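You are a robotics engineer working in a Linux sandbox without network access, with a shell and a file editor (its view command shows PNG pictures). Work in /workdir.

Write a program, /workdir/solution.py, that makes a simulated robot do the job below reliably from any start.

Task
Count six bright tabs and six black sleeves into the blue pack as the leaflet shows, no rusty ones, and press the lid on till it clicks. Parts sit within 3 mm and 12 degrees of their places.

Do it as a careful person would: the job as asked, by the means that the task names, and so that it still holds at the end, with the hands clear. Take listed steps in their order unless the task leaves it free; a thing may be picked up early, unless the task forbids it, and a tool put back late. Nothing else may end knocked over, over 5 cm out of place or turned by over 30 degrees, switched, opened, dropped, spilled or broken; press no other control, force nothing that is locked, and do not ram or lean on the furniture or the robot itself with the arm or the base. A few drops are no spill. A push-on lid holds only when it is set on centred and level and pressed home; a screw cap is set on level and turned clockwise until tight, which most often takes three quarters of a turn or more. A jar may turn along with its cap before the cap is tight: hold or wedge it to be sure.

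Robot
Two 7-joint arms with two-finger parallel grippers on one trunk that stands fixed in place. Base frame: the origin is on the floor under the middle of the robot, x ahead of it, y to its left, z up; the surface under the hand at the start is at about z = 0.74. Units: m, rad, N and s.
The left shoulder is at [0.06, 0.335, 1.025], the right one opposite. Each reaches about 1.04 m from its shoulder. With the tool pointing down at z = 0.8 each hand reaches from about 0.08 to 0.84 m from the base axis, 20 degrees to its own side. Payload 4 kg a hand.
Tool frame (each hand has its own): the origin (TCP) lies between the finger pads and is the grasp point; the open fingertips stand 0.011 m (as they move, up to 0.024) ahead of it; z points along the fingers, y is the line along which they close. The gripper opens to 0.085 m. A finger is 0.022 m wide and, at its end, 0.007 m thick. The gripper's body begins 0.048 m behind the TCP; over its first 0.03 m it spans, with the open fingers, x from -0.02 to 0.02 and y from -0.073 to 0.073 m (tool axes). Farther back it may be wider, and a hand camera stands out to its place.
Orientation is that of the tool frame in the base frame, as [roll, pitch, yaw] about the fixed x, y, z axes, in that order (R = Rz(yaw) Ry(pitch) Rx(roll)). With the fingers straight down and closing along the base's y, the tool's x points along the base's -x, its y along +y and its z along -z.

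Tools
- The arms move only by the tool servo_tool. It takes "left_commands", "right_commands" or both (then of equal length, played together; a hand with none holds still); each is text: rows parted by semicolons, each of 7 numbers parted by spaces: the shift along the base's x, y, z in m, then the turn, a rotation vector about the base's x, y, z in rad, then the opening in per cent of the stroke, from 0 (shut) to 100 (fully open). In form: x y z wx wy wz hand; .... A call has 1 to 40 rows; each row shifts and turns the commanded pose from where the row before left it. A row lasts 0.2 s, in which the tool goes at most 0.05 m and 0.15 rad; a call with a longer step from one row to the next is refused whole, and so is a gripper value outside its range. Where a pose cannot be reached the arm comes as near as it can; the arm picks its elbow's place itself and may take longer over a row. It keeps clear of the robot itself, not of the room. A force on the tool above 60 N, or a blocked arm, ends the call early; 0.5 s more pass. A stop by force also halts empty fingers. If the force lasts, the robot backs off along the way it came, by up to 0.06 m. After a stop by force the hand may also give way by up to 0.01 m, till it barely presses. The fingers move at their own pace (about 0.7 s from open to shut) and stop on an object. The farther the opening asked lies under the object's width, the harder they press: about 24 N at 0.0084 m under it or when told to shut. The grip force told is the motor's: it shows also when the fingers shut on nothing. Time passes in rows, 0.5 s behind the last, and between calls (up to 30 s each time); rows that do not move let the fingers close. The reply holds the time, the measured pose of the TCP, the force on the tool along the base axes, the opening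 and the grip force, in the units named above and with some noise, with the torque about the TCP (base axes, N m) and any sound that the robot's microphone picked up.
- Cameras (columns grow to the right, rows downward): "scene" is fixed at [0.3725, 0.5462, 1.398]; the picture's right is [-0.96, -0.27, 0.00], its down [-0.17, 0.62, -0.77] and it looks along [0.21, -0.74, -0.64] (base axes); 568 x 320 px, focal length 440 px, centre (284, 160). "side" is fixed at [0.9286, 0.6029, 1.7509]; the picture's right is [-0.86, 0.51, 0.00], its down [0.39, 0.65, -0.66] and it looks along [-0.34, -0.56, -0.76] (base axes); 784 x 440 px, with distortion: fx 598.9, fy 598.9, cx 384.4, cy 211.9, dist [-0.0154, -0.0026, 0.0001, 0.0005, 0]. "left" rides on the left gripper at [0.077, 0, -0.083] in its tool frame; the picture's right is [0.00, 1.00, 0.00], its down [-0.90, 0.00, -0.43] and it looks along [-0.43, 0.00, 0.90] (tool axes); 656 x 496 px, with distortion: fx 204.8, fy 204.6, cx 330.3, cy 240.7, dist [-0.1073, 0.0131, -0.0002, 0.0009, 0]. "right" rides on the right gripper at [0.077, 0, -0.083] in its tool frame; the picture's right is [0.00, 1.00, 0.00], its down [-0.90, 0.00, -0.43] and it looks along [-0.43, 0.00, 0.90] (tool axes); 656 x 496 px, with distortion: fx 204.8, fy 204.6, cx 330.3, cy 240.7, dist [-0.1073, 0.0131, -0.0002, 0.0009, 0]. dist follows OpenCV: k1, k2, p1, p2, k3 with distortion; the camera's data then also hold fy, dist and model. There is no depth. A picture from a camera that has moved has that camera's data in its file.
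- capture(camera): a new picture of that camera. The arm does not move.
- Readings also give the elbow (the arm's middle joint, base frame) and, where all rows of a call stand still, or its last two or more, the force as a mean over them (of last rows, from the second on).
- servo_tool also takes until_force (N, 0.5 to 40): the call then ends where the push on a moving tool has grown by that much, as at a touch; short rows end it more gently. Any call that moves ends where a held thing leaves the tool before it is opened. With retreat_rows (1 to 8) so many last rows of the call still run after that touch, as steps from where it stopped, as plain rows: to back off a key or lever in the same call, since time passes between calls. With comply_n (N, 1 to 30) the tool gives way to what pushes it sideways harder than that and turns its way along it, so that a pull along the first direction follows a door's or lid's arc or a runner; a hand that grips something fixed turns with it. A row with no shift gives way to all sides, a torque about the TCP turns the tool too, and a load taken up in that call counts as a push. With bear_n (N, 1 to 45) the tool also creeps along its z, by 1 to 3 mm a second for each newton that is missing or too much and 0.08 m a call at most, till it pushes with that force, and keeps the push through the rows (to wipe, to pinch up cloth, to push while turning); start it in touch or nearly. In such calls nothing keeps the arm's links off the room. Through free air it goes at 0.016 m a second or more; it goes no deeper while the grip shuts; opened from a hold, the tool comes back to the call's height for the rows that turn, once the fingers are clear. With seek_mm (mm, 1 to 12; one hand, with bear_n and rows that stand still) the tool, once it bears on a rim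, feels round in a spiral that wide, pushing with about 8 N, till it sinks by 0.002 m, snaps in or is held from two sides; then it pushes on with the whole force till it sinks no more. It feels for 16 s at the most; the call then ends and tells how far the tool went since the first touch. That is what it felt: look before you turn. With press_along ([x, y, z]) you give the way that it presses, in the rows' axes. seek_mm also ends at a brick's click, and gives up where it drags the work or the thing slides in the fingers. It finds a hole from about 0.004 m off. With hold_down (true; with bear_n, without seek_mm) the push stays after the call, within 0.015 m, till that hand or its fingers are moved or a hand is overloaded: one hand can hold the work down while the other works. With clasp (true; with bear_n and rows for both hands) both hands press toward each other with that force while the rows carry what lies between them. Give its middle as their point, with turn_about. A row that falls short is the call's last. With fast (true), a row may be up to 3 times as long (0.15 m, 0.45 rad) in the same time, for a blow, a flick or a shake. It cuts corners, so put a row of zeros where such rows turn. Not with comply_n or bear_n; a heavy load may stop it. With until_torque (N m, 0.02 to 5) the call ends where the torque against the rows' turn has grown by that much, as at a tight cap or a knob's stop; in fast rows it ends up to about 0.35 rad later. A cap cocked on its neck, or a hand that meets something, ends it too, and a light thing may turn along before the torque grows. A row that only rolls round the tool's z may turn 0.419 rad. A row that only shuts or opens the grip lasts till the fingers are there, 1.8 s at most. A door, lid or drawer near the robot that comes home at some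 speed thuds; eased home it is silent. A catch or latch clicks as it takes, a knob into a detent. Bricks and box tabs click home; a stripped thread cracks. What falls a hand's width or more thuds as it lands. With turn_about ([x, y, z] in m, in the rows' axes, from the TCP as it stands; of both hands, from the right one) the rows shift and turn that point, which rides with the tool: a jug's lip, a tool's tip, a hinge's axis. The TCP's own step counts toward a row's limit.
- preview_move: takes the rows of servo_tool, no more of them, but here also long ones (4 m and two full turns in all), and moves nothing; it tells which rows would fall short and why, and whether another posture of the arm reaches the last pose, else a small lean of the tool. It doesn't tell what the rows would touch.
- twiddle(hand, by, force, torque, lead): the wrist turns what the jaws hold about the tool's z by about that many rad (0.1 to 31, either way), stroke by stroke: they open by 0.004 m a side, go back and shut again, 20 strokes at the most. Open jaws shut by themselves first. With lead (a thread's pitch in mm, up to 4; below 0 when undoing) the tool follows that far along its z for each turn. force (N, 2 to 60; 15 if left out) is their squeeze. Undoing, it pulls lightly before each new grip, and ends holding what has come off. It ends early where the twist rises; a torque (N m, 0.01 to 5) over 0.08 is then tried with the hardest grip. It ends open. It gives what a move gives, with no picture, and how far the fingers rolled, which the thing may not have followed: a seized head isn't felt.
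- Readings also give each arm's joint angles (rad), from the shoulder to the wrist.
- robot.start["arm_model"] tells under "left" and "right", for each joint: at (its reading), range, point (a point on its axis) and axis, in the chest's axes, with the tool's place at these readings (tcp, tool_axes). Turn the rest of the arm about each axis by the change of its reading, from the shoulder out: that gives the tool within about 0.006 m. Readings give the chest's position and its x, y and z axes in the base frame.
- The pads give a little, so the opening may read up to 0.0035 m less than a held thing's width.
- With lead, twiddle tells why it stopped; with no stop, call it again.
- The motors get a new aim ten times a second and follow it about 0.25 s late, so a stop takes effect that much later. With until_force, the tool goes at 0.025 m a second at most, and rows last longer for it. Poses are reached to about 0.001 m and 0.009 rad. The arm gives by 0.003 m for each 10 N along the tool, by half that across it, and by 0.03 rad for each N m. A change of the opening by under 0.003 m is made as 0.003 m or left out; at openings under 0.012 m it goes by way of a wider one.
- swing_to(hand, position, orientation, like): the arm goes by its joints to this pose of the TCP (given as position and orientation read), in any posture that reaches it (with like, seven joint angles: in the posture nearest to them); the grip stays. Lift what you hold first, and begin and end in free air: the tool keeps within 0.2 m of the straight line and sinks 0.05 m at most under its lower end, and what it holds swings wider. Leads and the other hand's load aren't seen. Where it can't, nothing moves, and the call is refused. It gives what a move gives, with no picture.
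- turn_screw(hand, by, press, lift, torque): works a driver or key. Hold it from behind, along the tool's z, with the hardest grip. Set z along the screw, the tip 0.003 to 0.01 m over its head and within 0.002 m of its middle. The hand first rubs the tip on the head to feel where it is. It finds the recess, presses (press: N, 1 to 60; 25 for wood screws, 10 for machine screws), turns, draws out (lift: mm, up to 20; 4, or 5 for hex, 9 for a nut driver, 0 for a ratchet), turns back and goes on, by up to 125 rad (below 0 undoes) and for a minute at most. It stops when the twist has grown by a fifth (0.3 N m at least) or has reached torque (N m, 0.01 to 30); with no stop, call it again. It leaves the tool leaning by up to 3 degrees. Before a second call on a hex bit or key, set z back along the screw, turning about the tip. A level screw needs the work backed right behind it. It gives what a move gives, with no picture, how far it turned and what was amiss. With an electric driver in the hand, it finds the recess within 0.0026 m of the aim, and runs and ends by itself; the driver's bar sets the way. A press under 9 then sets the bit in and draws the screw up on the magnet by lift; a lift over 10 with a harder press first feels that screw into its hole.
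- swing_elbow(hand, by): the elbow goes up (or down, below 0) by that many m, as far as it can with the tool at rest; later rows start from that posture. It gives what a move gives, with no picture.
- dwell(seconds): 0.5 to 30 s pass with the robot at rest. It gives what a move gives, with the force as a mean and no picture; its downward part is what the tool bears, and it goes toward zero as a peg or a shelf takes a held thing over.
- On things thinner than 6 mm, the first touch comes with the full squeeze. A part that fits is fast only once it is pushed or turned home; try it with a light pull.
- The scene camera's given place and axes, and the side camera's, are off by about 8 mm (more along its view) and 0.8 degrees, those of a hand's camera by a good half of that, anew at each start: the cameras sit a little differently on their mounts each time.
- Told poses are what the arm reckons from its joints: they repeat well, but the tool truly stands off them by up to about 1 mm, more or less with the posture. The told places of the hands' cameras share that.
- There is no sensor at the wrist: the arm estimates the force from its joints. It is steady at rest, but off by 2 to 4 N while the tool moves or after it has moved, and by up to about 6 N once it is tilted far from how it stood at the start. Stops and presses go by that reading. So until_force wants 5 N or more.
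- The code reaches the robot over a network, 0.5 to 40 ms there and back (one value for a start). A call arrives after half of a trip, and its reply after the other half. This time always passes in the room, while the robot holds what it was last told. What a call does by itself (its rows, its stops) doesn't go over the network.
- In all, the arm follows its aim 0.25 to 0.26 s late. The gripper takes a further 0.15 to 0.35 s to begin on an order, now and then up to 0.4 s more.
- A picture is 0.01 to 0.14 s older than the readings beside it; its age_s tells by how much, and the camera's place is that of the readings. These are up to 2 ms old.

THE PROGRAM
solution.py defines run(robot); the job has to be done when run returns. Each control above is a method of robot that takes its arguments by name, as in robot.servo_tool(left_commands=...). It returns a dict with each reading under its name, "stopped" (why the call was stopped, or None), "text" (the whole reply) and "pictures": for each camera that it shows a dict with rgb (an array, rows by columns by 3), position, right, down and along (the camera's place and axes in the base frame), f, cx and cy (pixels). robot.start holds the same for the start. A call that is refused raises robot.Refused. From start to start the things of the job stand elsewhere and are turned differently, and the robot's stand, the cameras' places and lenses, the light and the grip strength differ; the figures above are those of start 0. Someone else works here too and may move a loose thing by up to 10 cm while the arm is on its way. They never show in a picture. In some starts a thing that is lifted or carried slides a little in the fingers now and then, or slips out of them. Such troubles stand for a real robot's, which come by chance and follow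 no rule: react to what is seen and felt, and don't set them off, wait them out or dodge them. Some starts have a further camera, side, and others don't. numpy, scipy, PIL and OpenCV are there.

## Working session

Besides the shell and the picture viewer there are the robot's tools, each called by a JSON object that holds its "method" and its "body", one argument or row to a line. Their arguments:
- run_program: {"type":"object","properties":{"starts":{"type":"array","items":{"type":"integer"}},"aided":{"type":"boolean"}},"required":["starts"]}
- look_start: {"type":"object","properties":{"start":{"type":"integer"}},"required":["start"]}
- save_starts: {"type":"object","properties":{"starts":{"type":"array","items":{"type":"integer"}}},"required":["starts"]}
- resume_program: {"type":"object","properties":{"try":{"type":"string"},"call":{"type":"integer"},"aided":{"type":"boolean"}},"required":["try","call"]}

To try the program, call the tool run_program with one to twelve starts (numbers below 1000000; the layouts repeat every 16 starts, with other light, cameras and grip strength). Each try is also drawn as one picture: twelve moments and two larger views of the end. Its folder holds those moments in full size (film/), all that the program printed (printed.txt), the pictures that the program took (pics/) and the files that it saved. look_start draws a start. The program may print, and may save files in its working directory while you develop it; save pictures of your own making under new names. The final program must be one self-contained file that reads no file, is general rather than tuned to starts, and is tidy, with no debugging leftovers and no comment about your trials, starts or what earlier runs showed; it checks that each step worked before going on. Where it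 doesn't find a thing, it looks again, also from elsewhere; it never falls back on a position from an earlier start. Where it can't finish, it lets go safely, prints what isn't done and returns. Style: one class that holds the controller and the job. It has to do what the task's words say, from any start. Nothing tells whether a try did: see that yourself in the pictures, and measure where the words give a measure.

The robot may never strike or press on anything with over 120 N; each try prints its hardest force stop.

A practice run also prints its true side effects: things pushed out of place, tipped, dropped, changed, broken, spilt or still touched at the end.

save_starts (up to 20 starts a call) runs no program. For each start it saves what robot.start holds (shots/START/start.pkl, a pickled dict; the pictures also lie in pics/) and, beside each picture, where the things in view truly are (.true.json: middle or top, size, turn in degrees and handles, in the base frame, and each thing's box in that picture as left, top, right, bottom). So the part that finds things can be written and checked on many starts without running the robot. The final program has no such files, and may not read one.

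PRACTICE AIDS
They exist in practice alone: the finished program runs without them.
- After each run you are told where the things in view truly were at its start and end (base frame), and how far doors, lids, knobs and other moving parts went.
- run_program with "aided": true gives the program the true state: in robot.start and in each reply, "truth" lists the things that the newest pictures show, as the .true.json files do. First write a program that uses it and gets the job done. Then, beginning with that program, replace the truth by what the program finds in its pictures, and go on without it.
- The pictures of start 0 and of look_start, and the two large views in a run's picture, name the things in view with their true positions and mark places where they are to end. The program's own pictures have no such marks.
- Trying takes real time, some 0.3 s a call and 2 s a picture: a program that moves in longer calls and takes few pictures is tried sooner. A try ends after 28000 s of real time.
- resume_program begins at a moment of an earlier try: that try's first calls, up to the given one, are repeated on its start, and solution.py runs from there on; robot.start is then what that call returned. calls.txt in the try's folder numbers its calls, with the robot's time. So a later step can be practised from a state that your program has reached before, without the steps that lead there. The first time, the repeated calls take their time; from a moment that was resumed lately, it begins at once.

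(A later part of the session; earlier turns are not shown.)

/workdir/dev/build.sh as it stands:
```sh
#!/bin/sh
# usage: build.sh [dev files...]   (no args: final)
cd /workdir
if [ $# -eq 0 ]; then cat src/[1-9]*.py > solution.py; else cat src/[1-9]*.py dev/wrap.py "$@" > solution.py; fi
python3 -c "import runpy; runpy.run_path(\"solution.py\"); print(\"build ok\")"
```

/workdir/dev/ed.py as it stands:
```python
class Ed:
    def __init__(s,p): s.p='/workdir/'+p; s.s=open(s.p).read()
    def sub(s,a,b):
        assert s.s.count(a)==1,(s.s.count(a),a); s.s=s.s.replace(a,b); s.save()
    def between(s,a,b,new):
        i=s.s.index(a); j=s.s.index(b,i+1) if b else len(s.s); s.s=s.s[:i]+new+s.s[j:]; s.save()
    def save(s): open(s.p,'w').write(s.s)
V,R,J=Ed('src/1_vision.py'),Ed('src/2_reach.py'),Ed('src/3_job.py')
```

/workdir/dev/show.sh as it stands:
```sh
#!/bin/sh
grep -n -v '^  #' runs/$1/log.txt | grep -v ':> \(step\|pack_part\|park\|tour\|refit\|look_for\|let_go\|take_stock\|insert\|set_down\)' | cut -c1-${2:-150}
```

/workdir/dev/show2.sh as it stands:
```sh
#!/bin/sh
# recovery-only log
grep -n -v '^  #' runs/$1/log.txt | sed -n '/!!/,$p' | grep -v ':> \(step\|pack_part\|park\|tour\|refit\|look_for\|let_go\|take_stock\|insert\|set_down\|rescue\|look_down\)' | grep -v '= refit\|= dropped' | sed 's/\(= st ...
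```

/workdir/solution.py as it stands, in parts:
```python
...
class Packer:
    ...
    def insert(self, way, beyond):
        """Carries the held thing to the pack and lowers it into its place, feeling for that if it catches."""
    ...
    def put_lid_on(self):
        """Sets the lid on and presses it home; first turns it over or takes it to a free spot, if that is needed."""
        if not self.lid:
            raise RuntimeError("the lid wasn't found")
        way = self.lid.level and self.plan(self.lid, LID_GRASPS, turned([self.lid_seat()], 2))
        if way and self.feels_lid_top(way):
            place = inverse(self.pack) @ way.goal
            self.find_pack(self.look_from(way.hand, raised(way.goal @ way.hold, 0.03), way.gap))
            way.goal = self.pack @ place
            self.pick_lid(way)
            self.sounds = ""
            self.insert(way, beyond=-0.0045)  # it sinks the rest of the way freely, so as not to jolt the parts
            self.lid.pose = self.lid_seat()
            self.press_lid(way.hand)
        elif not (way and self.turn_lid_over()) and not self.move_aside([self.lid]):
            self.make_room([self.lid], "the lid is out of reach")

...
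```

{"method": "run_program", "body": {
  "starts": [109,110,111,112,113,114,115,116,117,118,119,120],
  "aided": true
}}

```text
start 109: the program ran to its end; ended at 479 s after 309 calls; force stops 0; side effects: none; picture: runs/050_start109/film.png
truly, at the start (base frame, m): bright steel tab middle [0.605, 0.232, 0.764], turned -84.0 degrees; black plastic sleeve middle [0.754, 0.088, 0.759], turned 129.0 degrees; bright steel tab middle [0.617, 0.125, 0.764], turned -84.0 degrees; black plastic sleeve middle [0.518, 0.024, 0.75], turned -90.0 degrees; bright steel tab middle [0.661, 0.184, 0.764], turned -84.0 degrees; black plastic sleeve middle [0.591, 0.09, 0.759], turned -39.0 degrees; black plastic sleeve middle [0.781, -0.238, 0.759], turned -12.0 degrees; black plastic sleeve middle [0.616, -0.206, 0.759], turned 94.0 degrees; black plastic sleeve middle [0.563, -0.173, 0.75], turned -64.0 degrees; clear pack lid middle [0.773, -0.097, 0.765], turned -105.0 degrees; rusty reject tab middle [0.613, 0.161, 0.764], turned -84.0 degrees; blue pack middle [0.637, -0.005, 0.755], turned -84.0 degrees; counting work board middle [0.667, -0.001, 0.75], turned -84.0 degrees
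truly, at the end (base frame, m): bright steel tab middle [0.651, 0.009, 0.765], turned -84.0 degrees; black plastic sleeve middle [0.618, 0.053, 0.762], turned 97.0 degrees; bright steel tab middle [0.648, 0.033, 0.765], turned -83.0 degrees; black plastic sleeve middle [0.624, 0.007, 0.762], turned -84.0 degrees; bright steel tab middle [0.645, 0.056, 0.765], turned -83.0 degrees; black plastic sleeve middle [0.621, 0.03, 0.762], turned -83.0 degrees; black plastic sleeve middle [0.631, -0.063, 0.762], turned 97.0 degrees; bright steel tab middle [0.656, -0.036, 0.765], turned -83.0 degrees; bright steel tab middle [0.653, -0.013, 0.765], turned -84.0 degrees; black plastic sleeve middle [0.626, -0.016, 0.762], turned 97.0 degrees; black plastic sleeve middle [0.629, -0.039, 0.762], turned -82.0 degrees; bright steel tab middle [0.658, -0.061, 0.765], turned -84.0 degrees; clear pack lid middle [0.638, -0.003, 0.768], turned -83.0 degrees; rusty reject tab middle [0.613, 0.161, 0.764], turned -84.0 degrees; rusty reject tab middle [0.699, -0.148, 0.764], turned -84.0 degrees; blue pack middle [0.638, -0.003, 0.755], turned -84.0 degrees
Done: six tabs and six sleeves are packed, and the lid clicked.
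cpu 11

start 110: the program ran to its end; ended at 487 s after 301 calls; force stops 0; side effects: none; picture: runs/050_start110/film.png
truly, at the start (base frame, m): bright steel tab middle [0.585, 0.179, 0.764], turned -93.0 degrees; black plastic sleeve middle [0.52, 0.233, 0.75], turned -85.0 degrees; bright steel tab middle [0.58, 0.071, 0.764], turned -93.0 degrees; black plastic sleeve middle [0.523, 0.2, 0.759], turned 135.0 degrees; bright steel tab middle [0.632, 0.122, 0.764], turned -93.0 degrees; black plastic sleeve middle [0.546, -0.158, 0.759], turned 28.0 degrees; black plastic sleeve middle [0.567, -0.359, 0.75], turned -67.0 degrees; black plastic sleeve middle [0.707, -0.06, 0.759], turned 169.0 degrees; black plastic sleeve middle [0.68, 0.042, 0.759], turned 39.0 degrees; clear pack lid middle [0.511, 0.022, 0.765], turned 88.0 degrees; rusty reject tab middle [0.581, 0.107, 0.764], turned -93.0 degrees; blue pack middle [0.578, -0.06, 0.755], turned -93.0 degrees; counting work board middle [0.608, -0.062, 0.75], turned -93.0 degrees; counted pack leaflet middle [0.844, -0.051, 0.873], turned -92.0 degrees
truly, at the end (base frame, m): bright steel tab middle [0.594, -0.048, 0.765], turned -92.0 degrees; black plastic sleeve middle [0.568, -0.024, 0.762], turned -93.0 degrees; bright steel tab middle [0.595, -0.025, 0.765], turned -92.0 degrees; black plastic sleeve middle [0.569, 0.0, 0.762], turned 89.0 degrees; bright steel tab middle [0.595, -0.002, 0.765], turned -92.0 degrees; black plastic sleeve middle [0.566, -0.071, 0.762], turned 86.0 degrees; black plastic sleeve middle [0.564, -0.094, 0.762], turned -92.0 degrees; bright steel tab middle [0.593, -0.072, 0.765], turned -93.0 degrees; bright steel tab middle [0.591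, -0.095, 0.765], turned -93.0 degrees; black plastic sleeve middle [0.567, -0.047, 0.762], turned -91.0 degrees; black plastic sleeve middle [0.563, -0.117, 0.762], turned 87.0 degrees; bright steel tab middle [0.591, -0.119, 0.765], turned -92.0 degrees; clear pack lid middle [0.579, -0.059, 0.768], turned 88.0 degrees; rusty reject tab middle [0.616, -0.211, 0.764], turned -93.0 degrees; rusty reject tab middle [0.581, 0.107, 0.764], turned -93.0 degrees; blue pack middle [0.579, -0.059, 0.755], turned -93.0 degrees
Done: six tabs and six sleeves are packed, and the lid clicked.
cpu 11

start 111: the program ran to its end; ended at 559 s after 338 calls; force stops 0; side effects: none; picture: runs/050_start111/film.png
truly, at the start (base frame, m): bright steel tab middle [0.582, 0.148, 0.764], turned -90.0 degrees; black plastic sleeve middle [0.656, 0.191, 0.75], turned 158.0 degrees; bright steel tab middle [0.581, 0.04, 0.764], turned -90.0 degrees; black plastic sleeve middle [0.541, 0.003, 0.759], turned -5.0 degrees; bright steel tab middle [0.632, 0.094, 0.764], turned -90.0 degrees; black plastic sleeve middle [0.676, -0.081, 0.759], turned 92.0 degrees; black plastic sleeve middle [0.581, -0.373, 0.744], turned -155.0 degrees; black plastic sleeve middle [0.481, -0.135, 0.75], turned 153.0 degrees; black plastic sleeve middle [0.74, 0.012, 0.75], turned -20.0 degrees; clear pack lid middle [0.705, -0.21, 0.765], turned -113.0 degrees; rusty reject tab middle [0.582, 0.076, 0.764], turned -90.0 degrees; blue pack middle [0.585, -0.091, 0.755], turned -90.0 degrees; counting work board middle [0.615, -0.091, 0.75], turned -90.0 degrees
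truly, at the end (base frame, m): bright steel tab middle [0.599, -0.056, 0.765], turned -91.0 degrees; black plastic sleeve middle [0.571, -0.079, 0.762], turned 89.0 degrees; bright steel tab middle [0.599, -0.079, 0.765], turned -91.0 degrees; black plastic sleeve middle [0.572, -0.055, 0.762], turned -91.0 degrees; bright steel tab middle [0.6, -0.032, 0.765], turned -91.0 degrees; black plastic sleeve middle [0.572, -0.031, 0.762], turned 89.0 degrees; black plastic sleeve middle [0.571, -0.149, 0.762], turned -90.0 degrees; bright steel tab middle [0.599, -0.102, 0.765], turned -91.0 degrees; bright steel tab middle [0.598, -0.126, 0.765], turned -91.0 degrees; black plastic sleeve middle [0.571, -0.102, 0.762], turned -91.0 degrees; black plastic sleeve middle [0.572, -0.126, 0.762], turned 88.0 degrees; bright steel tab middle [0.598, -0.149, 0.765], turned -91.0 degrees; clear pack lid middle [0.585, -0.091, 0.768], turned -91.0 degrees; rusty reject tab middle [0.629, -0.24, 0.764], turned -90.0 degrees; rusty reject tab middle [0.582, 0.076, 0.764], turned -90.0 degrees; blue pack middle [0.585, -0.091, 0.755], turned -91.0 degrees
Done: six tabs and six sleeves are packed, and the lid clicked.
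cpu 14

start 112: the program ran to its end; ended at 486 s after 305 calls; force stops 0; side effects: none; picture: runs/050_start112/film.png
truly, at the start (base frame, m): black plastic sleeve middle [0.746, 0.126, 0.759], turned 126.0 degrees; black plastic sleeve middle [0.511, -0.006, 0.75], turned -22.0 degrees; bright steel tab middle [0.663, 0.102, 0.764], turned -93.0 degrees; black plastic sleeve middle [0.579, 0.149, 0.759], turned -87.0 degrees; black plastic sleeve middle [0.761, -0.034, 0.75], turned -63.0 degrees; black plastic sleeve middle [0.56, -0.292, 0.759], turned -106.0 degrees; black plastic sleeve middle [0.524, -0.158, 0.759], turned -37.0 degrees; clear pack lid middle [0.715, -0.155, 0.765], turned -112.0 degrees; blue pack middle [0.607, -0.081, 0.755], turned -93.0 degrees; counting work board middle [0.637, -0.082, 0.75], turned -93.0 degrees
truly, at the end (base frame, m): bright steel tab middle [0.623, -0.047, 0.765], turned -94.0 degrees; black plastic sleeve middle [0.599, -0.021, 0.762], turned 86.0 degrees; bright steel tab middle [0.621, -0.07, 0.765], turned -94.0 degrees; black plastic sleeve middle [0.597, -0.044, 0.762], turned -95.0 degrees; bright steel tab middle [0.624, -0.023, 0.765], turned -94.0 degrees; black plastic sleeve middle [0.596, -0.068, 0.762], turned -93.0 degrees; black plastic sleeve middle [0.59, -0.138, 0.762], turned -93.0 degrees; bright steel tab middle [0.62, -0.094, 0.765], turned -94.0 degrees; bright steel tab middle [0.616, -0.14, 0.765], turned -94.0 degrees; black plastic sleeve middle [0.593, -0.092, 0.762], turned -92.0 degrees; black plastic sleeve middle [0.591, -0.115, 0.762], turned 87.0 degrees; bright steel tab middle [0.618, -0.117, 0.765], turned -94.0 degrees; clear pack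 lid middle [0.607, -0.081, 0.768], turned -94.0 degrees; rusty reject tab middle [0.643, -0.232, 0.764], turned -93.0 degrees; rusty reject tab middle [0.612, 0.086, 0.764], turned -93.0 degrees; blue pack middle [0.607, -0.081, 0.755], turned -94.0 degrees
Done: six tabs and six sleeves are packed, and the lid clicked.
cpu 12

start 113: the program ran to its end; ended at 511 s after 315 calls; force stops 0; side effects: none; picture: runs/050_start113/film.png
truly, at the start (base frame, m): bright steel tab middle [0.587, 0.211, 0.764], turned -86.0 degrees; black plastic sleeve middle [0.694, 0.15, 0.759], turned 138.0 degrees; bright steel tab middle [0.594, 0.103, 0.764], turned -86.0 degrees; black plastic sleeve middle [0.519, 0.13, 0.759], turned 156.0 degrees; bright steel tab middle [0.641, 0.16, 0.764], turned -86.0 degrees; black plastic sleeve middle [0.509, -0.04, 0.75], turned 109.0 degrees; black plastic sleeve middle [0.757, -0.089, 0.75], turned 66.0 degrees; black plastic sleeve middle [0.743, -0.212, 0.759], turned -94.0 degrees; black plastic sleeve middle [0.541, -0.137, 0.759], turned 25.0 degrees; clear pack lid middle [0.713, 0.008, 0.765], turned -84.0 degrees; rusty reject tab middle [0.592, 0.139, 0.764], turned -86.0 degrees; blue pack middle [0.608, -0.027, 0.755], turned -86.0 degrees; counting work board middle [0.637, -0.025, 0.75], turned -86.0 degrees
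truly, at the end (base frame, m): bright steel tab middle [0.622, -0.015, 0.765], turned -87.0 degrees; black plastic sleeve middle [0.593, 0.007, 0.762], turned 95.0 degrees; bright steel tab middle [0.62, 0.009, 0.765], turned -86.0 degrees; black plastic sleeve middle [0.595, -0.016, 0.762], turned 93.0 degrees; bright steel tab middle [0.619, 0.033, 0.765], turned -87.0 degrees; black plastic sleeve middle [0.596, -0.04, 0.762], turned 95.0 degrees; black plastic sleeve middle [0.592, 0.03, 0.762], turned 91.0 degrees; bright steel tab middle [0.623, -0.038, 0.765], turned -87.0 degrees; bright steel tab middle [0.624, -0.061, 0.765], turned -87.0 degrees; black plastic sleeve middle [0.598, -0.087, 0.762], turned -89.0 degrees; black plastic sleeve middle [0.597, -0.063, 0.762], turned 91.0 degrees; bright steel tab middle [0.626, -0.085, 0.765], turned -86.0 degrees; clear pack lid middle [0.608, -0.027, 0.768], turned -86.0 degrees; rusty reject tab middle [0.592, 0.139, 0.764], turned -86.0 degrees; rusty reject tab middle [0.662, -0.173, 0.764], turned -86.0 degrees; blue pack middle [0.608, -0.027, 0.755], turned -87.0 degrees
Done: six tabs and six sleeves are packed, and the lid clicked.
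cpu 12

start 114: the program ran to its end; ended at 483 s after 304 calls; force stops 0; side effects: none; picture: runs/050_start114/film.png
truly, at the start (base frame, m): black plastic sleeve middle [0.501, -0.038, 0.759], turned 55.0 degrees; bright steel tab middle [0.572, 0.086, 0.764], turned -91.0 degrees; black plastic sleeve middle [0.501, 0.131, 0.759], turned 77.0 degrees; bright steel tab middle [0.623, 0.139, 0.764], turned -91.0 degrees; black plastic sleeve middle [0.52, 0.099, 0.759], turned -126.0 degrees; black plastic sleeve middle [0.595, 0.059, 0.759], turned -71.0 degrees; bright steel tab middle [0.566, -0.212, 0.764], turned -91.0 degrees; bright steel tab middle [0.565, -0.248, 0.764], turned -91.0 degrees; black plastic sleeve middle [0.519, -0.258, 0.759], turned 94.0 degrees; black plastic sleeve middle [0.747, -0.114, 0.75], turned 22.0 degrees; bright steel tab middle [0.615, -0.267, 0.764], turned -91.0 degrees; clear pack lid middle [0.673, -0.006, 0.765], turned 71.0 degrees; rusty reject tab middle [0.616, -0.195, 0.764], turned -91.0 degrees; blue pack middle [0.575, -0.045, 0.755], turned -91.0 degrees; counting work board middle [0.604, -0.046, 0.75], turned -91.0 degrees; counted pack leaflet middle [0.863, -0.051, 0.873], turned -91.0 degrees
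truly, at the end (base frame, m): bright steel tab middle [0.588, -0.01, 0.765], turned -91.0 degrees; black plastic sleeve middle [0.562, -0.009, 0.762], turned 89.0 degrees; bright steel tab middle [0.588, -0.033, 0.765], turned -92.0 degrees; black plastic sleeve middle [0.563, 0.014, 0.762], turned 89.0 degrees; bright steel tab middle [0.589, 0.015, 0.765], turned -92.0 degrees; black plastic sleeve middle [0.561, -0.056, 0.762], turned -91.0 degrees; black plastic sleeve middle [0.561, -0.033, 0.762], turned -92.0 degrees; bright steel tab middle [0.588, -0.057, 0.765], turned -91.0 degrees; bright steel tab middle [0.587, -0.08, 0.765], turned -91.0 degrees; black plastic sleeve middle [0.56, -0.08, 0.762], turned 88.0 degrees; black plastic sleeve middle [0.559, -0.103, 0.762], turned 87.0 degrees; bright steel tab middle [0.586, -0.104, 0.765], turned -91.0 degrees; clear pack lid middle [0.574, -0.044, 0.768], turned 89.0 degrees; rusty reject tab middle [0.616, -0.195, 0.764], turned -91.0 degrees; rusty reject tab middle [0.573, 0.122, 0.764], turned -91.0 degrees; blue pack middle [0.574, -0.044, 0.755], turned -91.0 degrees
Done: six tabs and six sleeves are packed, and the lid clicked.
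cpu 12

start 115: the program ran to its end; ended at 784 s after 524 calls; force stops 0; side effects: none; picture: runs/050_start115/film.png
truly, at the start (base frame, m): bright steel tab middle [0.587, 0.246, 0.764], turned -88.0 degrees; black plastic sleeve middle [0.717, 0.15, 0.759], turned 0.0 degrees; bright steel tab middle [0.59, 0.138, 0.764], turned -88.0 degrees; black plastic sleeve middle [0.541, 0.19, 0.759], turned 26.0 degrees; bright steel tab middle [0.638, 0.193, 0.764], turned -88.0 degrees; black plastic sleeve middle [0.693, 0.137, 0.759], turned -17.0 degrees; black plastic sleeve middle [0.666, 0.183, 0.759], turned -100.0 degrees; bright steel tab middle [0.599, -0.196, 0.764], turned -88.0 degrees; black plastic sleeve middle [0.693, -0.245, 0.759], turned 47.0 degrees; black plastic sleeve middle [0.541, -0.211, 0.759], turned -29.0 degrees; clear pack lid middle [0.739, -0.085, 0.765], turned 84.0 degrees; rusty reject tab middle [0.589, 0.174, 0.764], turned -88.0 degrees; blue pack middle [0.598, 0.007, 0.755], turned -88.0 degrees; counting work board middle [0.628, 0.008, 0.75], turned -88.0 degrees; rusty reject tab middle [0.647, -0.141, 0.764], turned -88.0 degrees
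truly, at the end (base frame, m): bright steel tab middle [0.612, 0.02, 0.765], turned -88.0 degrees; black plastic sleeve middle [0.586, -0.005, 0.762], turned -89.0 degrees; bright steel tab middle [0.611, 0.043, 0.765], turned -88.0 degrees; black plastic sleeve middle [0.584, 0.042, 0.762], turned -88.0 degrees; bright steel tab middle [0.611, 0.066, 0.765], turned -89.0 degrees; black plastic sleeve middle [0.583, 0.066, 0.762], turned -88.0 degrees; black plastic sleeve middle [0.585, 0.019, 0.762], turned -87.0 degrees; bright steel tab middle [0.613, -0.004, 0.765], turned -88.0 degrees; bright steel tab middle [0.615, -0.051, 0.765], turned -88.0 degrees; black plastic sleeve middle [0.587, -0.051, 0.762], turned 91.0 degrees; black plastic sleeve middle [0.586, -0.028, 0.762], turned 92.0 degrees; bright steel tab middle [0.614, -0.028, 0.765], turned -88.0 degrees; clear pack lid middle [0.598, 0.008, 0.768], turned 92.0 degrees; rusty reject tab middle [0.589, 0.174, 0.764], turned -88.0 degrees; rusty reject tab middle [0.647, -0.141, 0.764], turned -88.0 degrees; blue pack middle [0.598, 0.008, 0.755], turned -88.0 degrees
Setback: a part slipped from the fingers.
Setback: the fingers found nothing.
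Setback: the fingers found nothing.
Done: six tabs and six sleeves are packed, and the lid clicked.
cpu 45

start 116: the program ran to its end; ended at 544 s after 336 calls; force stops 0; side effects: none; picture: runs/050_start116/film.png
truly, at the start (base frame, m): bright steel tab middle [0.686, 0.121, 0.764], turned -97.0 degrees; black plastic sleeve middle [0.781, 0.182, 0.75], turned -172.0 degrees; bright steel tab middle [0.673, 0.013, 0.764], turned -97.0 degrees; black plastic sleeve middle [0.835, 0.039, 0.744], turned 83.0 degrees; bright steel tab middle [0.729, 0.061, 0.764], turned -97.0 degrees; black plastic sleeve middle [0.606, -0.131, 0.759], turned -149.0 degrees; black plastic sleeve middle [0.617, -0.217, 0.759], turned -86.0 degrees; bright steel tab middle [0.639, -0.283, 0.764], turned -97.0 degrees; bright steel tab middle [0.635, -0.318, 0.764], turned -97.0 degrees; black plastic sleeve middle [0.623, -0.06, 0.759], turned -27.0 degrees; black plastic sleeve middle [0.708, -0.021, 0.759], turned -9.0 degrees; bright steel tab middle [0.682, -0.342, 0.764], turned -97.0 degrees; clear pack lid middle [0.767, -0.228, 0.765], turned -108.0 degrees; rusty reject tab middle [0.691, -0.271, 0.764], turned -97.0 degrees; blue pack middle [0.663, -0.117, 0.755], turned -97.0 degrees; counting work board middle [0.693, -0.121, 0.75], turned -97.0 degrees
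truly, at the end (base frame, m): bright steel tab middle [0.682, -0.084, 0.765], turned -96.0 degrees; black plastic sleeve middle [0.658, -0.058, 0.762], turned 84.0 degrees; bright steel tab middle [0.679, -0.108, 0.765], turned -96.0 degrees; black plastic sleeve middle [0.645, -0.175, 0.762], turned -97.0 degrees; bright steel tab middle [0.684, -0.061, 0.765], turned -96.0 degrees; black plastic sleeve middle [0.647, -0.152, 0.762], turned -97.0 degrees; black plastic sleeve middle [0.65, -0.128, 0.762], turned -96.0 degrees; bright steel tab middle [0.676, -0.132, 0.765], turned -97.0 degrees; bright steel tab middle [0.674, -0.155, 0.765], turned -96.0 degrees; black plastic sleeve middle [0.652, -0.104, 0.762], turned 84.0 degrees; black plastic sleeve middle [0.655, -0.082, 0.762], turned 84.0 degrees; bright steel tab middle [0.672, -0.178, 0.765], turned -96.0 degrees; clear pack lid middle [0.664, -0.118, 0.768], turned -96.0 degrees; rusty reject tab middle [0.691, -0.271, 0.764], turned -97.0 degrees; blue pack middle [0.664, -0.118, 0.755], turned -96.0 degrees; counting work board middle [0.693, -0.121, 0.75], turned -97.0 degrees
Done: six tabs and six sleeves are packed, and the lid clicked.
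cpu 12

start 117: the program ran to its end; ended at 704 s after 478 calls; force stops 0; side effects: none; picture: runs/050_start117/film.png
truly, at the start (base frame, m): bright steel tab middle [0.666, 0.233, 0.764], turned -87.0 degrees; black plastic sleeve middle [0.572, 0.193, 0.75], turned 83.0 degrees; bright steel tab middle [0.671, 0.125, 0.764], turned -87.0 degrees; black plastic sleeve middle [0.599, 0.083, 0.759], turned 120.0 degrees; bright steel tab middle [0.718, 0.182, 0.764], turned -87.0 degrees; black plastic sleeve middle [0.829, 0.132, 0.75], turned -53.0 degrees; black plastic sleeve middle [0.635, -0.178, 0.759], turned 126.0 degrees; black plastic sleeve middle [0.774, -0.233, 0.759], turned 84.0 degrees; black plastic sleeve middle [0.585, -0.038, 0.75], turned 4.0 degrees; clear pack lid middle [0.774, -0.001, 0.765], turned -87.0 degrees; rusty reject tab middle [0.669, 0.161, 0.764], turned -87.0 degrees
truly, at the end (base frame, m): bright steel tab middle [0.697, 0.008, 0.765], turned -88.0 degrees; black plastic sleeve middle [0.669, 0.007, 0.762], turned 93.0 degrees; bright steel tab middle [0.695, 0.032, 0.765], turned -87.0 degrees; black plastic sleeve middle [0.668, 0.031, 0.762], turned 93.0 degrees; bright steel tab middle [0.694, 0.054, 0.765], turned -87.0 degrees; black plastic sleeve middle [0.667, 0.054, 0.762], turned -88.0 degrees; black plastic sleeve middle [0.671, -0.04, 0.762], turned 92.0 degrees; bright steel tab middle [0.698, -0.039, 0.765], turned -87.0 degrees; bright steel tab middle [0.697, -0.016, 0.765], turned -88.0 degrees; black plastic sleeve middle [0.672, -0.064, 0.762], turned 92.0 degrees; black plastic sleeve middle [0.67, -0.017, 0.762], turned 93.0 degrees; bright steel tab middle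 [0.699, -0.063, 0.765], turned -87.0 degrees; clear pack lid middle [0.682, -0.005, 0.768], turned -87.0 degrees; rusty reject tab middle [0.669, 0.161, 0.764], turned -87.0 degrees; rusty reject tab middle [0.733, -0.152, 0.764], turned -87.0 degrees
Setback: a part slipped from the fingers.
Setback: a sleeve isn't where it was.
Done: six tabs and six sleeves are packed, and the lid clicked.
cpu 18

start 118: the program ran to its end; ended at 553 s after 347 calls; force stops 0; side effects: none; picture: runs/050_start118/film.png
truly, at the start (base frame, m): bright steel tab middle [0.621, 0.12, 0.764], turned -93.0 degrees; black plastic sleeve middle [0.781, -0.176, 0.75], turned 78.0 degrees; black plastic sleeve middle [0.559, 0.021, 0.759], turned 125.0 degrees; bright steel tab middle [0.668, 0.063, 0.764], turned -93.0 degrees; black plastic sleeve middle [0.733, 0.104, 0.759], turned -19.0 degrees; black plastic sleeve middle [0.577, 0.044, 0.759], turned -38.0 degrees; bright steel tab middle [0.597, -0.285, 0.764], turned -93.0 degrees; black plastic sleeve middle [0.622, -0.024, 0.759], turned 89.0 degrees; black plastic sleeve middle [0.547, -0.049, 0.759], turned -173.0 degrees; clear pack lid middle [0.745, -0.058, 0.765], turned -87.0 degrees; blue pack middle [0.612, -0.119, 0.755], turned -93.0 degrees; rusty reject tab middle [0.648, -0.27, 0.764], turned -93.0 degrees; counting work board middle [0.642, -0.12, 0.75], turned -93.0 degrees; counted pack leaflet middle [0.9, -0.136, 0.873], turned -93.0 degrees
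truly, at the end (base frame, m): bright steel tab middle [0.629, -0.083, 0.765], turned -93.0 degrees; black plastic sleeve middle [0.596, -0.176, 0.762], turned 86.0 degrees; bright steel tab middle [0.628, -0.106, 0.765], turned -93.0 degrees; black plastic sleeve middle [0.603, -0.058, 0.762], turned 88.0 degrees; bright steel tab middle [0.631, -0.06, 0.765], turned -93.0 degrees; black plastic sleeve middle [0.601, -0.105, 0.762], turned -93.0 degrees; black plastic sleeve middle [0.602, -0.083, 0.762], turned -93.0 degrees; bright steel tab middle [0.626, -0.13, 0.765], turned -94.0 degrees; bright steel tab middle [0.625, -0.154, 0.765], turned -93.0 degrees; black plastic sleeve middle [0.598, -0.152, 0.762], turned 87.0 degrees; black plastic sleeve middle [0.599, -0.129, 0.762], turned -93.0 degrees; bright steel tab middle [0.624, -0.177, 0.765], turned -93.0 degrees; clear pack lid middle [0.613, -0.118, 0.768], turned -93.0 degrees; rusty reject tab middle [0.648, -0.27, 0.764], turned -93.0 degrees; blue pack middle [0.613, -0.118, 0.755], turned -93.0 degrees; counting work board middle [0.642, -0.12, 0.75], turned -93.0 degrees
Setback: a part slipped from the fingers.
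Done: six tabs and six sleeves are packed, and the lid clicked.
cpu 16

start 119: the program ran to its end; ended at 538 s after 331 calls; force stops 0; side effects: none; picture: runs/050_start119/film.png
truly, at the start (base frame, m): bright steel tab middle [0.625, 0.154, 0.764], turned -87.0 degrees; black plastic sleeve middle [0.716, -0.181, 0.759], turned 138.0 degrees; bright steel tab middle [0.63, 0.046, 0.764], turned -87.0 degrees; black plastic sleeve middle [0.581, 0.122, 0.759], turned -34.0 degrees; bright steel tab middle [0.677, 0.103, 0.764], turned -87.0 degrees; black plastic sleeve middle [0.619, 0.21, 0.75], turned 179.0 degrees; black plastic sleeve middle [0.796, -0.226, 0.75], turned -82.0 degrees; bright steel tab middle [0.644, -0.251, 0.764], turned -87.0 degrees; bright steel tab middle [0.646, -0.287, 0.764], turned -87.0 degrees; black plastic sleeve middle [0.545, -0.014, 0.744], turned 93.0 degrees; black plastic sleeve middle [0.583, -0.322, 0.759], turned 17.0 degrees; bright steel tab middle [0.696, -0.303, 0.764], turned -87.0 degrees; clear pack lid middle [0.756, -0.059, 0.765], turned -106.0 degrees; rusty reject tab middle [0.628, 0.082, 0.764], turned -87.0 degrees; rusty reject tab middle [0.693, -0.231, 0.764], turned -87.0 degrees; blue pack middle [0.641, -0.084, 0.755], turned -87.0 degrees
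truly, at the end (base frame, m): bright steel tab middle [0.652, -0.049, 0.765], turned -87.0 degrees; black plastic sleeve middle [0.63, -0.121, 0.762], turned -86.0 degrees; bright steel tab middle [0.655, -0.072, 0.765], turned -87.0 degrees; black plastic sleeve middle [0.628, -0.074, 0.762], turned -87.0 degrees; bright steel tab middle [0.651, -0.025, 0.765], turned -87.0 degrees; black plastic sleeve middle [0.627, -0.05, 0.762], turned 92.0 degrees; black plastic sleeve middle [0.624, -0.027, 0.762], turned -87.0 degrees; bright steel tab middle [0.655, -0.095, 0.765], turned -87.0 degrees; bright steel tab middle [0.658, -0.119, 0.765], turned -87.0 degrees; black plastic sleeve middle [0.631, -0.144, 0.762], turned 92.0 degrees; black plastic sleeve middle [0.629, -0.097, 0.762], turned 93.0 degrees; bright steel tab middle [0.659, -0.143, 0.765], turned -87.0 degrees; clear pack lid middle [0.641, -0.085, 0.768], turned -87.0 degrees; rusty reject tab middle [0.628, 0.082, 0.764], turned -87.0 degrees; rusty reject tab middle [0.693, -0.231, 0.764], turned -87.0 degrees; blue pack middle [0.641, -0.085, 0.755], turned -87.0 degrees
Done: six tabs and six sleeves are packed, and the lid clicked.
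cpu 12

start 120: the program ran to its end; ended at 538 s after 350 calls; force stops 0; side effects: none; picture: runs/050_start120/film.png
truly, at the start (base frame, m): bright steel tab middle [0.681, 0.189, 0.764], turned -94.0 degrees; black plastic sleeve middle [0.761, 0.214, 0.759], turned -133.0 degrees; bright steel tab middle [0.673, 0.081, 0.764], turned -94.0 degrees; black plastic sleeve middle [0.584, 0.213, 0.75], turned 67.0 degrees; bright steel tab middle [0.727, 0.132, 0.764], turned -94.0 degrees; black plastic sleeve middle [0.63, -0.209, 0.759], turned -84.0 degrees; black plastic sleeve middle [0.559, -0.284, 0.75], turned 54.0 degrees; black plastic sleeve middle [0.832, -0.049, 0.75], turned -48.0 degrees; black plastic sleeve middle [0.644, -0.328, 0.75], turned 35.0 degrees; clear pack lid middle [0.761, -0.056, 0.765], turned -94.0 degrees; blue pack middle [0.669, -0.05, 0.755], turned -94.0 degrees; counting work board middle [0.699, -0.052, 0.75], turned -94.0 degrees; rusty reject tab middle [0.676, 0.117, 0.764], turned -94.0 degrees
truly, at the end (base frame, m): bright steel tab middle [0.684, -0.039, 0.765], turned -94.0 degrees; black plastic sleeve middle [0.658, -0.013, 0.762], turned -95.0 degrees; bright steel tab middle [0.684, -0.015, 0.765], turned -94.0 degrees; black plastic sleeve middle [0.656, -0.037, 0.762], turned 86.0 degrees; bright steel tab middle [0.685, 0.009, 0.765], turned -94.0 degrees; black plastic sleeve middle [0.655, -0.06, 0.762], turned -95.0 degrees; black plastic sleeve middle [0.653, -0.083, 0.762], turned 84.0 degrees; bright steel tab middle [0.677, -0.109, 0.765], turned -94.0 degrees; bright steel tab middle [0.68, -0.062, 0.765], turned -94.0 degrees; black plastic sleeve middle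 [0.66, 0.01, 0.762], turned -94.0 degrees; black plastic sleeve middle [0.651, -0.107, 0.762], turned 85.0 degrees; bright steel tab middle [0.681, -0.085, 0.765], turned -94.0 degrees; clear pack lid middle [0.668, -0.05, 0.768], turned -94.0 degrees; rusty reject tab middle [0.703, -0.201, 0.764], turned -94.0 degrees; rusty reject tab middle [0.676, 0.117, 0.764], turned -94.0 degrees; blue pack middle [0.668, -0.05, 0.755], turned -94.0 degrees
Done: six tabs and six sleeves are packed, and the lid clicked.
cpu 13
```

```bash
cd /workdir && for r in runs/050_start*; do echo -n "$r "; tac $r/log.txt | awk '{print} /> insert/{exit}' | tac | awk '/= left/{printf "[%s] ", $3} /press_lid/{printf "P "} /bear_n/{match($0,/bear_n.: [0-9]*/); printf "%s ", substr($0,RSTART+9,RLENGTH-9)} /snap/{printf "snap"} END{print ""}'; done; sh dev/show2.sh 050_start115 | head -50; sh dev/show.sh 050_start117 230 | grep -B6 -A3 '!!' 
```

```text
runs/050_start109 [4.7] P [-1.2] 15 30 snap
runs/050_start110 [4.2] P [-0.5] 15 30 snap
runs/050_start111 [4.2] P [-1.4] 15 30 snap
runs/050_start112 [5.2] P [-0.6] 15 30 snap
runs/050_start113 [4.8] P [-0.6] 15 30 snap
runs/050_start114 [5.1] P [-1.0] 15 30 snap
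runs/050_start115 [4.5] P [-1.2] 15 30 snap
runs/050_start116 [4.6] P [-0.8] 15 snap
runs/050_start117 [4.5] P [-1.1] 15 30 snap
runs/050_start118 [4.3] P [-0.6] 15 30 snap
runs/050_start119 [4.5] P [-1.1] 15 30 snap
runs/050_start120 [4.4] P [-0.9] 15 snap

71:!! step a part slipped from the fingers
121:= stock bRbbbbRb 000000000000 None
155:!! step the fingers found nothing
205:= stock bRbbbRb 000100000000 None
295:= stock bRbbR 000110000000 (135,-13,760,y-90 s2.79)
307:= flat (135,-13,760,y90 s0.50) (135,-14,760,y0,t90) > slide right n24 yaw-0 from [136. -14.] to [117. -19.] [-0.4]
327:= flat (119,-17,760,y150 s0.46) (120,-17,760,y58,t90) > slide right n14 yaw60 from [120. -18.] to [117.  -4.] [-0.5]
347:= flat (120,-4,760,y178 s0.49) (119,-3,760,y86,t90)
348:> pick right cost11.2 lean33/57 (120,-4,760,y178 s2.79) [0.3] [0.2]
479:> pick left cost2.0 lean0/0 (-174,42,759,y169 s0.92) [-0.0] [-0.1]
515:> pick left cost2.0 lean0/0 (-184,-82,759,y114 s1.00) [-0.0] [-0.1]
548:> pick left cost3.0 lean0/0 (-127,67,759,y72 s1.00) [-0.2] [-0.3]
582:> pick left cost2.5 lean0/0 (-140,91,759,y89 s1.00) [-0.3] [-0.4]
623:> pick right cost2.1 lean0/0 (215,-93,759,y58 s1.00) [-0.6] [-1.1]
662:> pick right cost2.0 lean0/0 (255,58,759,y137 s1.00) [-0.4] [-0.5]
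687:> feels_lid_top right cost1.8 lean6/6 (96,108,765,y172 s0.86) [11.5]
697:> pick_lid right cost1.8 lean6/6 (96,108,765,y172 s0.86)
702:> pick right cost1.8 lean6/6 (95,108,765,y172 s0.86) [0.1]
710:= lid (95,108,765,y172 s0.86) (95,108,765,y172,t0) [4.5]
720:> press_lid right [-1.2]
416:= left -0.8
420:> look_down_on (0.0,-240.0,750.5,y60 s0.99) left
424:= refit (-1.1,-239.2,750.5,y61 s1.00) (-0.9,-239.3,750,y60,t0)
428:= refit (-1.4,-239.0,750.5,y61 s1.00) (-0.9,-239.3,750,y60,t0)
429:> pick left cost2.2 lean0/0 (-1.4,-239.0,750.5,y61 s0.99)
433:= left 0.1
439:!! step a part slipped from the fingers
492:= stock RR 111111011111 (-13.4,-208.7,750.5,y141 s0.77) lid (0.3,62.1,764.9,y0 s0.89) fallen None
494:> look_down_on (-13.4,-208.7,750.5,y141 s0.77) left
503:!! step a sleeve isn't where it was
554:= stock RR 111111011111 (-12.7,-211.2,744.0,y-80 L1.00 s0.75) lid (0.0,62.1,764.6,y0 s0.97) fallen None
561:= refit (-12.3,-214.2,744.0,y-80 L1.00 s1.00) (-11.7,-213.8,744,y9,t90)
562:> pick right cost7.9 lean60/30 (-12.3,-214.2,744.0,y-80 L1.00 s0.75)
```

```bash
cd /workdir && sed -n '56,72p;121,156p;205,296p' runs/050_start115/log.txt | grep -v 'capture\|> tour\|> park\|look_for' | grep -v 'gap 0.085' | cut -c1-200 | head -70
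```

```text
= stock bRbbbbRb 000000000000 (255.2,57.9,759.2,y125 s1.00) (-184.1,-81.9,759.2,y113 s1.00) (-126.9,68.0,759.2,y70 s0.99) (216.1,-92.8,759.2,y63 s0.99) (-139.9,92.0,759.2,y82 s0.99) (-173.9,42.0,759.2
> step
  #48 servo r t=74.8 [0.5988, -0.1963, 0.8145] F [-0.2, 1.6, 1.4] gap 0.0089 0.1   
> pick right cost0.5 lean0/0 (203.2,-34.8,763.8,y0 s0.00)
  #50 servo r t=75.7 [0.5987, -0.1961, 0.8092] F [-1.0, 2.4, 1.8] gap 0.0089 0.1   
  #51 servo r t=77.8 [0.5986, -0.1961, 0.7892] F [0.2, 1.7, -1.0] gap 0.0089 0.1 {'until_force': 6}  
= left -0.5
  #52 servo r t=79.5 [0.5986, -0.1961, 0.7893] F [0.17, 1.64, -1.03] gap 0.0008 24.3   
> pack_part right cost0.5 lean0/0 (203.2,-34.8,763.8,y0 s0.00)
> insert right cost0.5 lean0/0 (203.2,-34.8,763.8,y0 s0.00)
  #53 servo r t=81.0 [0.5988, -0.1962, 0.8097] F [-0.2, 2.1, -1.7] gap 0.0008 24.5   
  #54 servo r t=82.6 [0.6087, -0.0594, 0.8297] F [0.1, 1.3, -0.7] gap 0.0 25.7  stopped in row 6 (right hand): the held thing left the tool 
!! step a part slipped from the fingers
> let_go
= stock bRbbbbRb 000000000000 (255.2,58.0,759.2,y124 s1.00) (-126.8,68.0,759.2,y75 s1.00) (-139.8,91.9,759.2,y89 s1.00) (216.1,-92.8,759.2,y71 s1.00) (-184.1,-81.9,759.2,y111 s1.00) (-173.9,42.0,759.2
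> step
  #96 servo r t=131.5 [0.5976, -0.1605, 0.8152] F [0.6, 0.7, -1.1] gap 0.0084 0.3   
> pick right cost0.5 lean0/0 (167.3,-35.1,763.9,y-0 s0.00)
  #98 servo r t=132.5 [0.5974, -0.1603, 0.81] F [0.4, 2.7, -0.8] gap 0.0084 0.0   
  #99 servo r t=134.6 [0.5978, -0.1606, 0.7892] F [0.6, 2.9, -0.7] gap 0.0084 0.1 {'until_force': 6}  
= left -0.6
  #100 servo r t=136.1 [0.5978, -0.1606, 0.7892] F [0.65, 2.86, -0.66] gap 0.0008 24.2   
> pack_part right cost0.5 lean0/0 (167.3,-35.1,763.9,y-0 s0.00)
> insert right cost0.5 lean0/0 (167.3,-35.1,763.9,y-0 s0.00)
  #101 servo r t=137.6 [0.5979, -0.1598, 0.8097] F [0.4, 0.3, -3.3] gap 0.0008 24.6   
  #102 servo r t=139.7 [0.6131, -0.005, 0.8198] F [-1.1, 2.3, 1.5] gap 0.0008 24.5   
  #104 servo r t=140.9 [0.6125, -0.0052, 0.8079] F [0.1, 1.9, 1.9] gap 0.0008 24.4   
  #105 servo r t=144.4 [0.6128, -0.0051, 0.79] F [0.2, 1.6, 3.5] gap 0.0008 23.8 {'until_force': 6}  
= left -0.6
  #106 servo r t=145.9 [0.6128, -0.005, 0.789] F [0.68, 1.37, 1.4] gap 0.014 0.0   
  #107 servo r t=147.8 [0.6128, -0.0052, 0.8238] F [-0.8, 2.5, -2.3] gap 0.014 0.0   
= packed (11.2,-16.7,765,y-1,t3)
> step
  #110 servo r t=154.6 [0.5973, -0.124, 0.8159] F [-1.0, 3.0, -0.9] gap 0.0073 0.1   
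> pick right cost0.8 lean0/0 (131.1,-35.0,763.9,y0 s0.00)
  #112 servo r t=155.5 [0.5964, -0.1242, 0.8092] F [1.0, 2.5, 2.2] gap 0.0073 0.2   
  #113 servo r t=156.5 [0.5978, -0.1237, 0.8093] F [-1.2, 0.3, 0.5] gap 0.0073 0.1   
  #114 servo r t=157.4 [0.5964, -0.124, 0.8094] F [0.3, 2.5, 0.6] gap 0.0073 0.1   
  #115 servo r t=158.3 [0.5977, -0.1237, 0.8092] F [-0.9, 2.0, 0.4] gap 0.0073 0.1   
  #116 servo r t=160.4 [0.5977, -0.124, 0.7896] F [0.2, 2.1, 1.8] gap 0.0073 0.1 {'until_force': 6}  
= left -0.2
  #117 servo r t=161.9 [0.5977, -0.124, 0.7896] F [0.25, 2.08, 1.78] gap 0.0 23.0   
!! step the fingers found nothing
> let_go
= stock bRbbbRb 000100000000 (-139.8,91.9,759.2,y86 s1.00) (-126.8,68.0,759.2,y78 s1.00) (255.1,58.0,759.2,y127 s1.00) (216.1,-92.9,759.2,y70 s1.00) (-184.1,-81.9,759.2,y113 s1.00) (-173.8,42.1,759.2,
> step
  #159 servo r t=211.3 [0.649, -0.2125, 0.8147] F [-0.2, 0.9, 0.3] gap 0.0073 0.1   
> pick right cost0.9 lean0/0 (221.6,15.4,764.2,y0 s0.00)
  #161 servo r t=212.2 [0.6501, -0.2141, 0.8102] F [0.3, 2.7, 0.4] gap 0.0073 0.0   
  #162 servo r t=213.2 [0.6497, -0.2124, 0.8096] F [0.3, 2.9, 1.7] gap 0.0073 0.1   
  #163 servo r t=214.1 [0.6504, -0.2142, 0.8099] F [0.8, 2.7, 0.1] gap 0.0073 0.1   
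  #164 servo r t=215.0 [0.6493, -0.2125, 0.8096] F [0.0, 1.0, -0.3] gap 0.0073 0.0   
  #165 servo r t=217.1 [0.6484, -0.2128, 0.7897] F [-0.8, 3.2, 0.4] gap 0.0073 0.0 {'until_force': 6}  
= left -0.3
  #166 servo r t=218.4 [0.6491, -0.213, 0.791] F [-0.81, 3.58, 0.09] gap 0.0008 24.4   
> pack_part right cost0.9 lean0/0 (221.6,15.4,764.2,y0 s0.00)
> insert right cost0.9 lean0/0 (221.6,15.4,764.2,y0 s0.00)
  #167 servo r t=220.1 [0.6493, -0.2122, 0.8106] F [1.5, 2.1, -1.3] gap 0.0008 24.4   
  #168 servo r t=221.6 [0.6254, -0.0896, 0.8314] F [-0.4, -0.5, -1.0] gap 0.0008 24.0   
  #169 servo r t=222.9 [0.6129, -0.0284, 0.8197] F [-1.8, 3.8, -1.5] gap 0.0008 24.4   
  #171 servo r t=224.1 [0.6136, -0.029, 0.809] F [0.7, 2.9, 0.8] gap 0.0008 24.7   
  #172 servo r t=227.7 [0.614, -0.029, 0.7932] F [-0.1, 1.8, 0.3] gap 0.0008 24.3 {'until_force': 6} stopped in row 16 (right hand): FORCE 
= left 2.6
  #173 servo r t=229.2 [0.614, -0.029, 0.7932] F [0.09, 1.84, -0.17] gap 0.014 0.0   
  #174 servo r t=231.1 [0.6146, -0.0293, 0.8286] F [2.1, 4.4, -2.9] gap 0.014 0.0   
= packed (36.3,-15.4,765,y0,t0)
> step
  #177 servo r t=237.9 [0.5971, -0.1246, 0.8151] F [0.9, 1.4, 0.3] gap 0.0084 0.0   
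> pick right cost1.8 lean0/0 (131.4,-35.1,764.1,y0 s0.00)
  #179 servo r t=238.8 [0.5959, -0.125, 0.8098] F [1.5, 1.4, 0.0] gap 0.0084 0.1   
```

```bash
cd /workdir && python3 - <<'E'
exec(open('/workdir/dev/ed.py').read())
J.sub("self.insert(way, beyond=-0.0045)  # it sinks the rest of the way freely, so as not to jolt the parts",
      "self.insert(way, beyond=-0.0045)  # it sinks the rest of the way by its own weight")
E
sh dev/build.sh && cp solution.py dev/final_v2.py && diff dev/final_v1.py solution.py; awk 'length>120' solution.py | wc -l
```

```text
build ok
1371c1371
<     def insert(self, way, depth, beyond):
---
>     def insert(self, way, beyond):
1373c1373
<         hand, place = way.hand, inverse(self.pack) @ way.goal
---
>         hand, place, depth = way.hand, inverse(self.pack) @ way.goal, DECK_Z - PACK_SEAT_Z
1391c1391
<         self.insert(way, DECK_Z - PACK_SEAT_Z, beyond=0.003)
---
>         self.insert(way, beyond=0.003)
1544c1544
<             self.insert(way, DECK_Z - LID_SEAT_Z, beyond=-0.003)
---
>             self.insert(way, beyond=-0.0045)  # it sinks the rest of the way by its own weight
0
```

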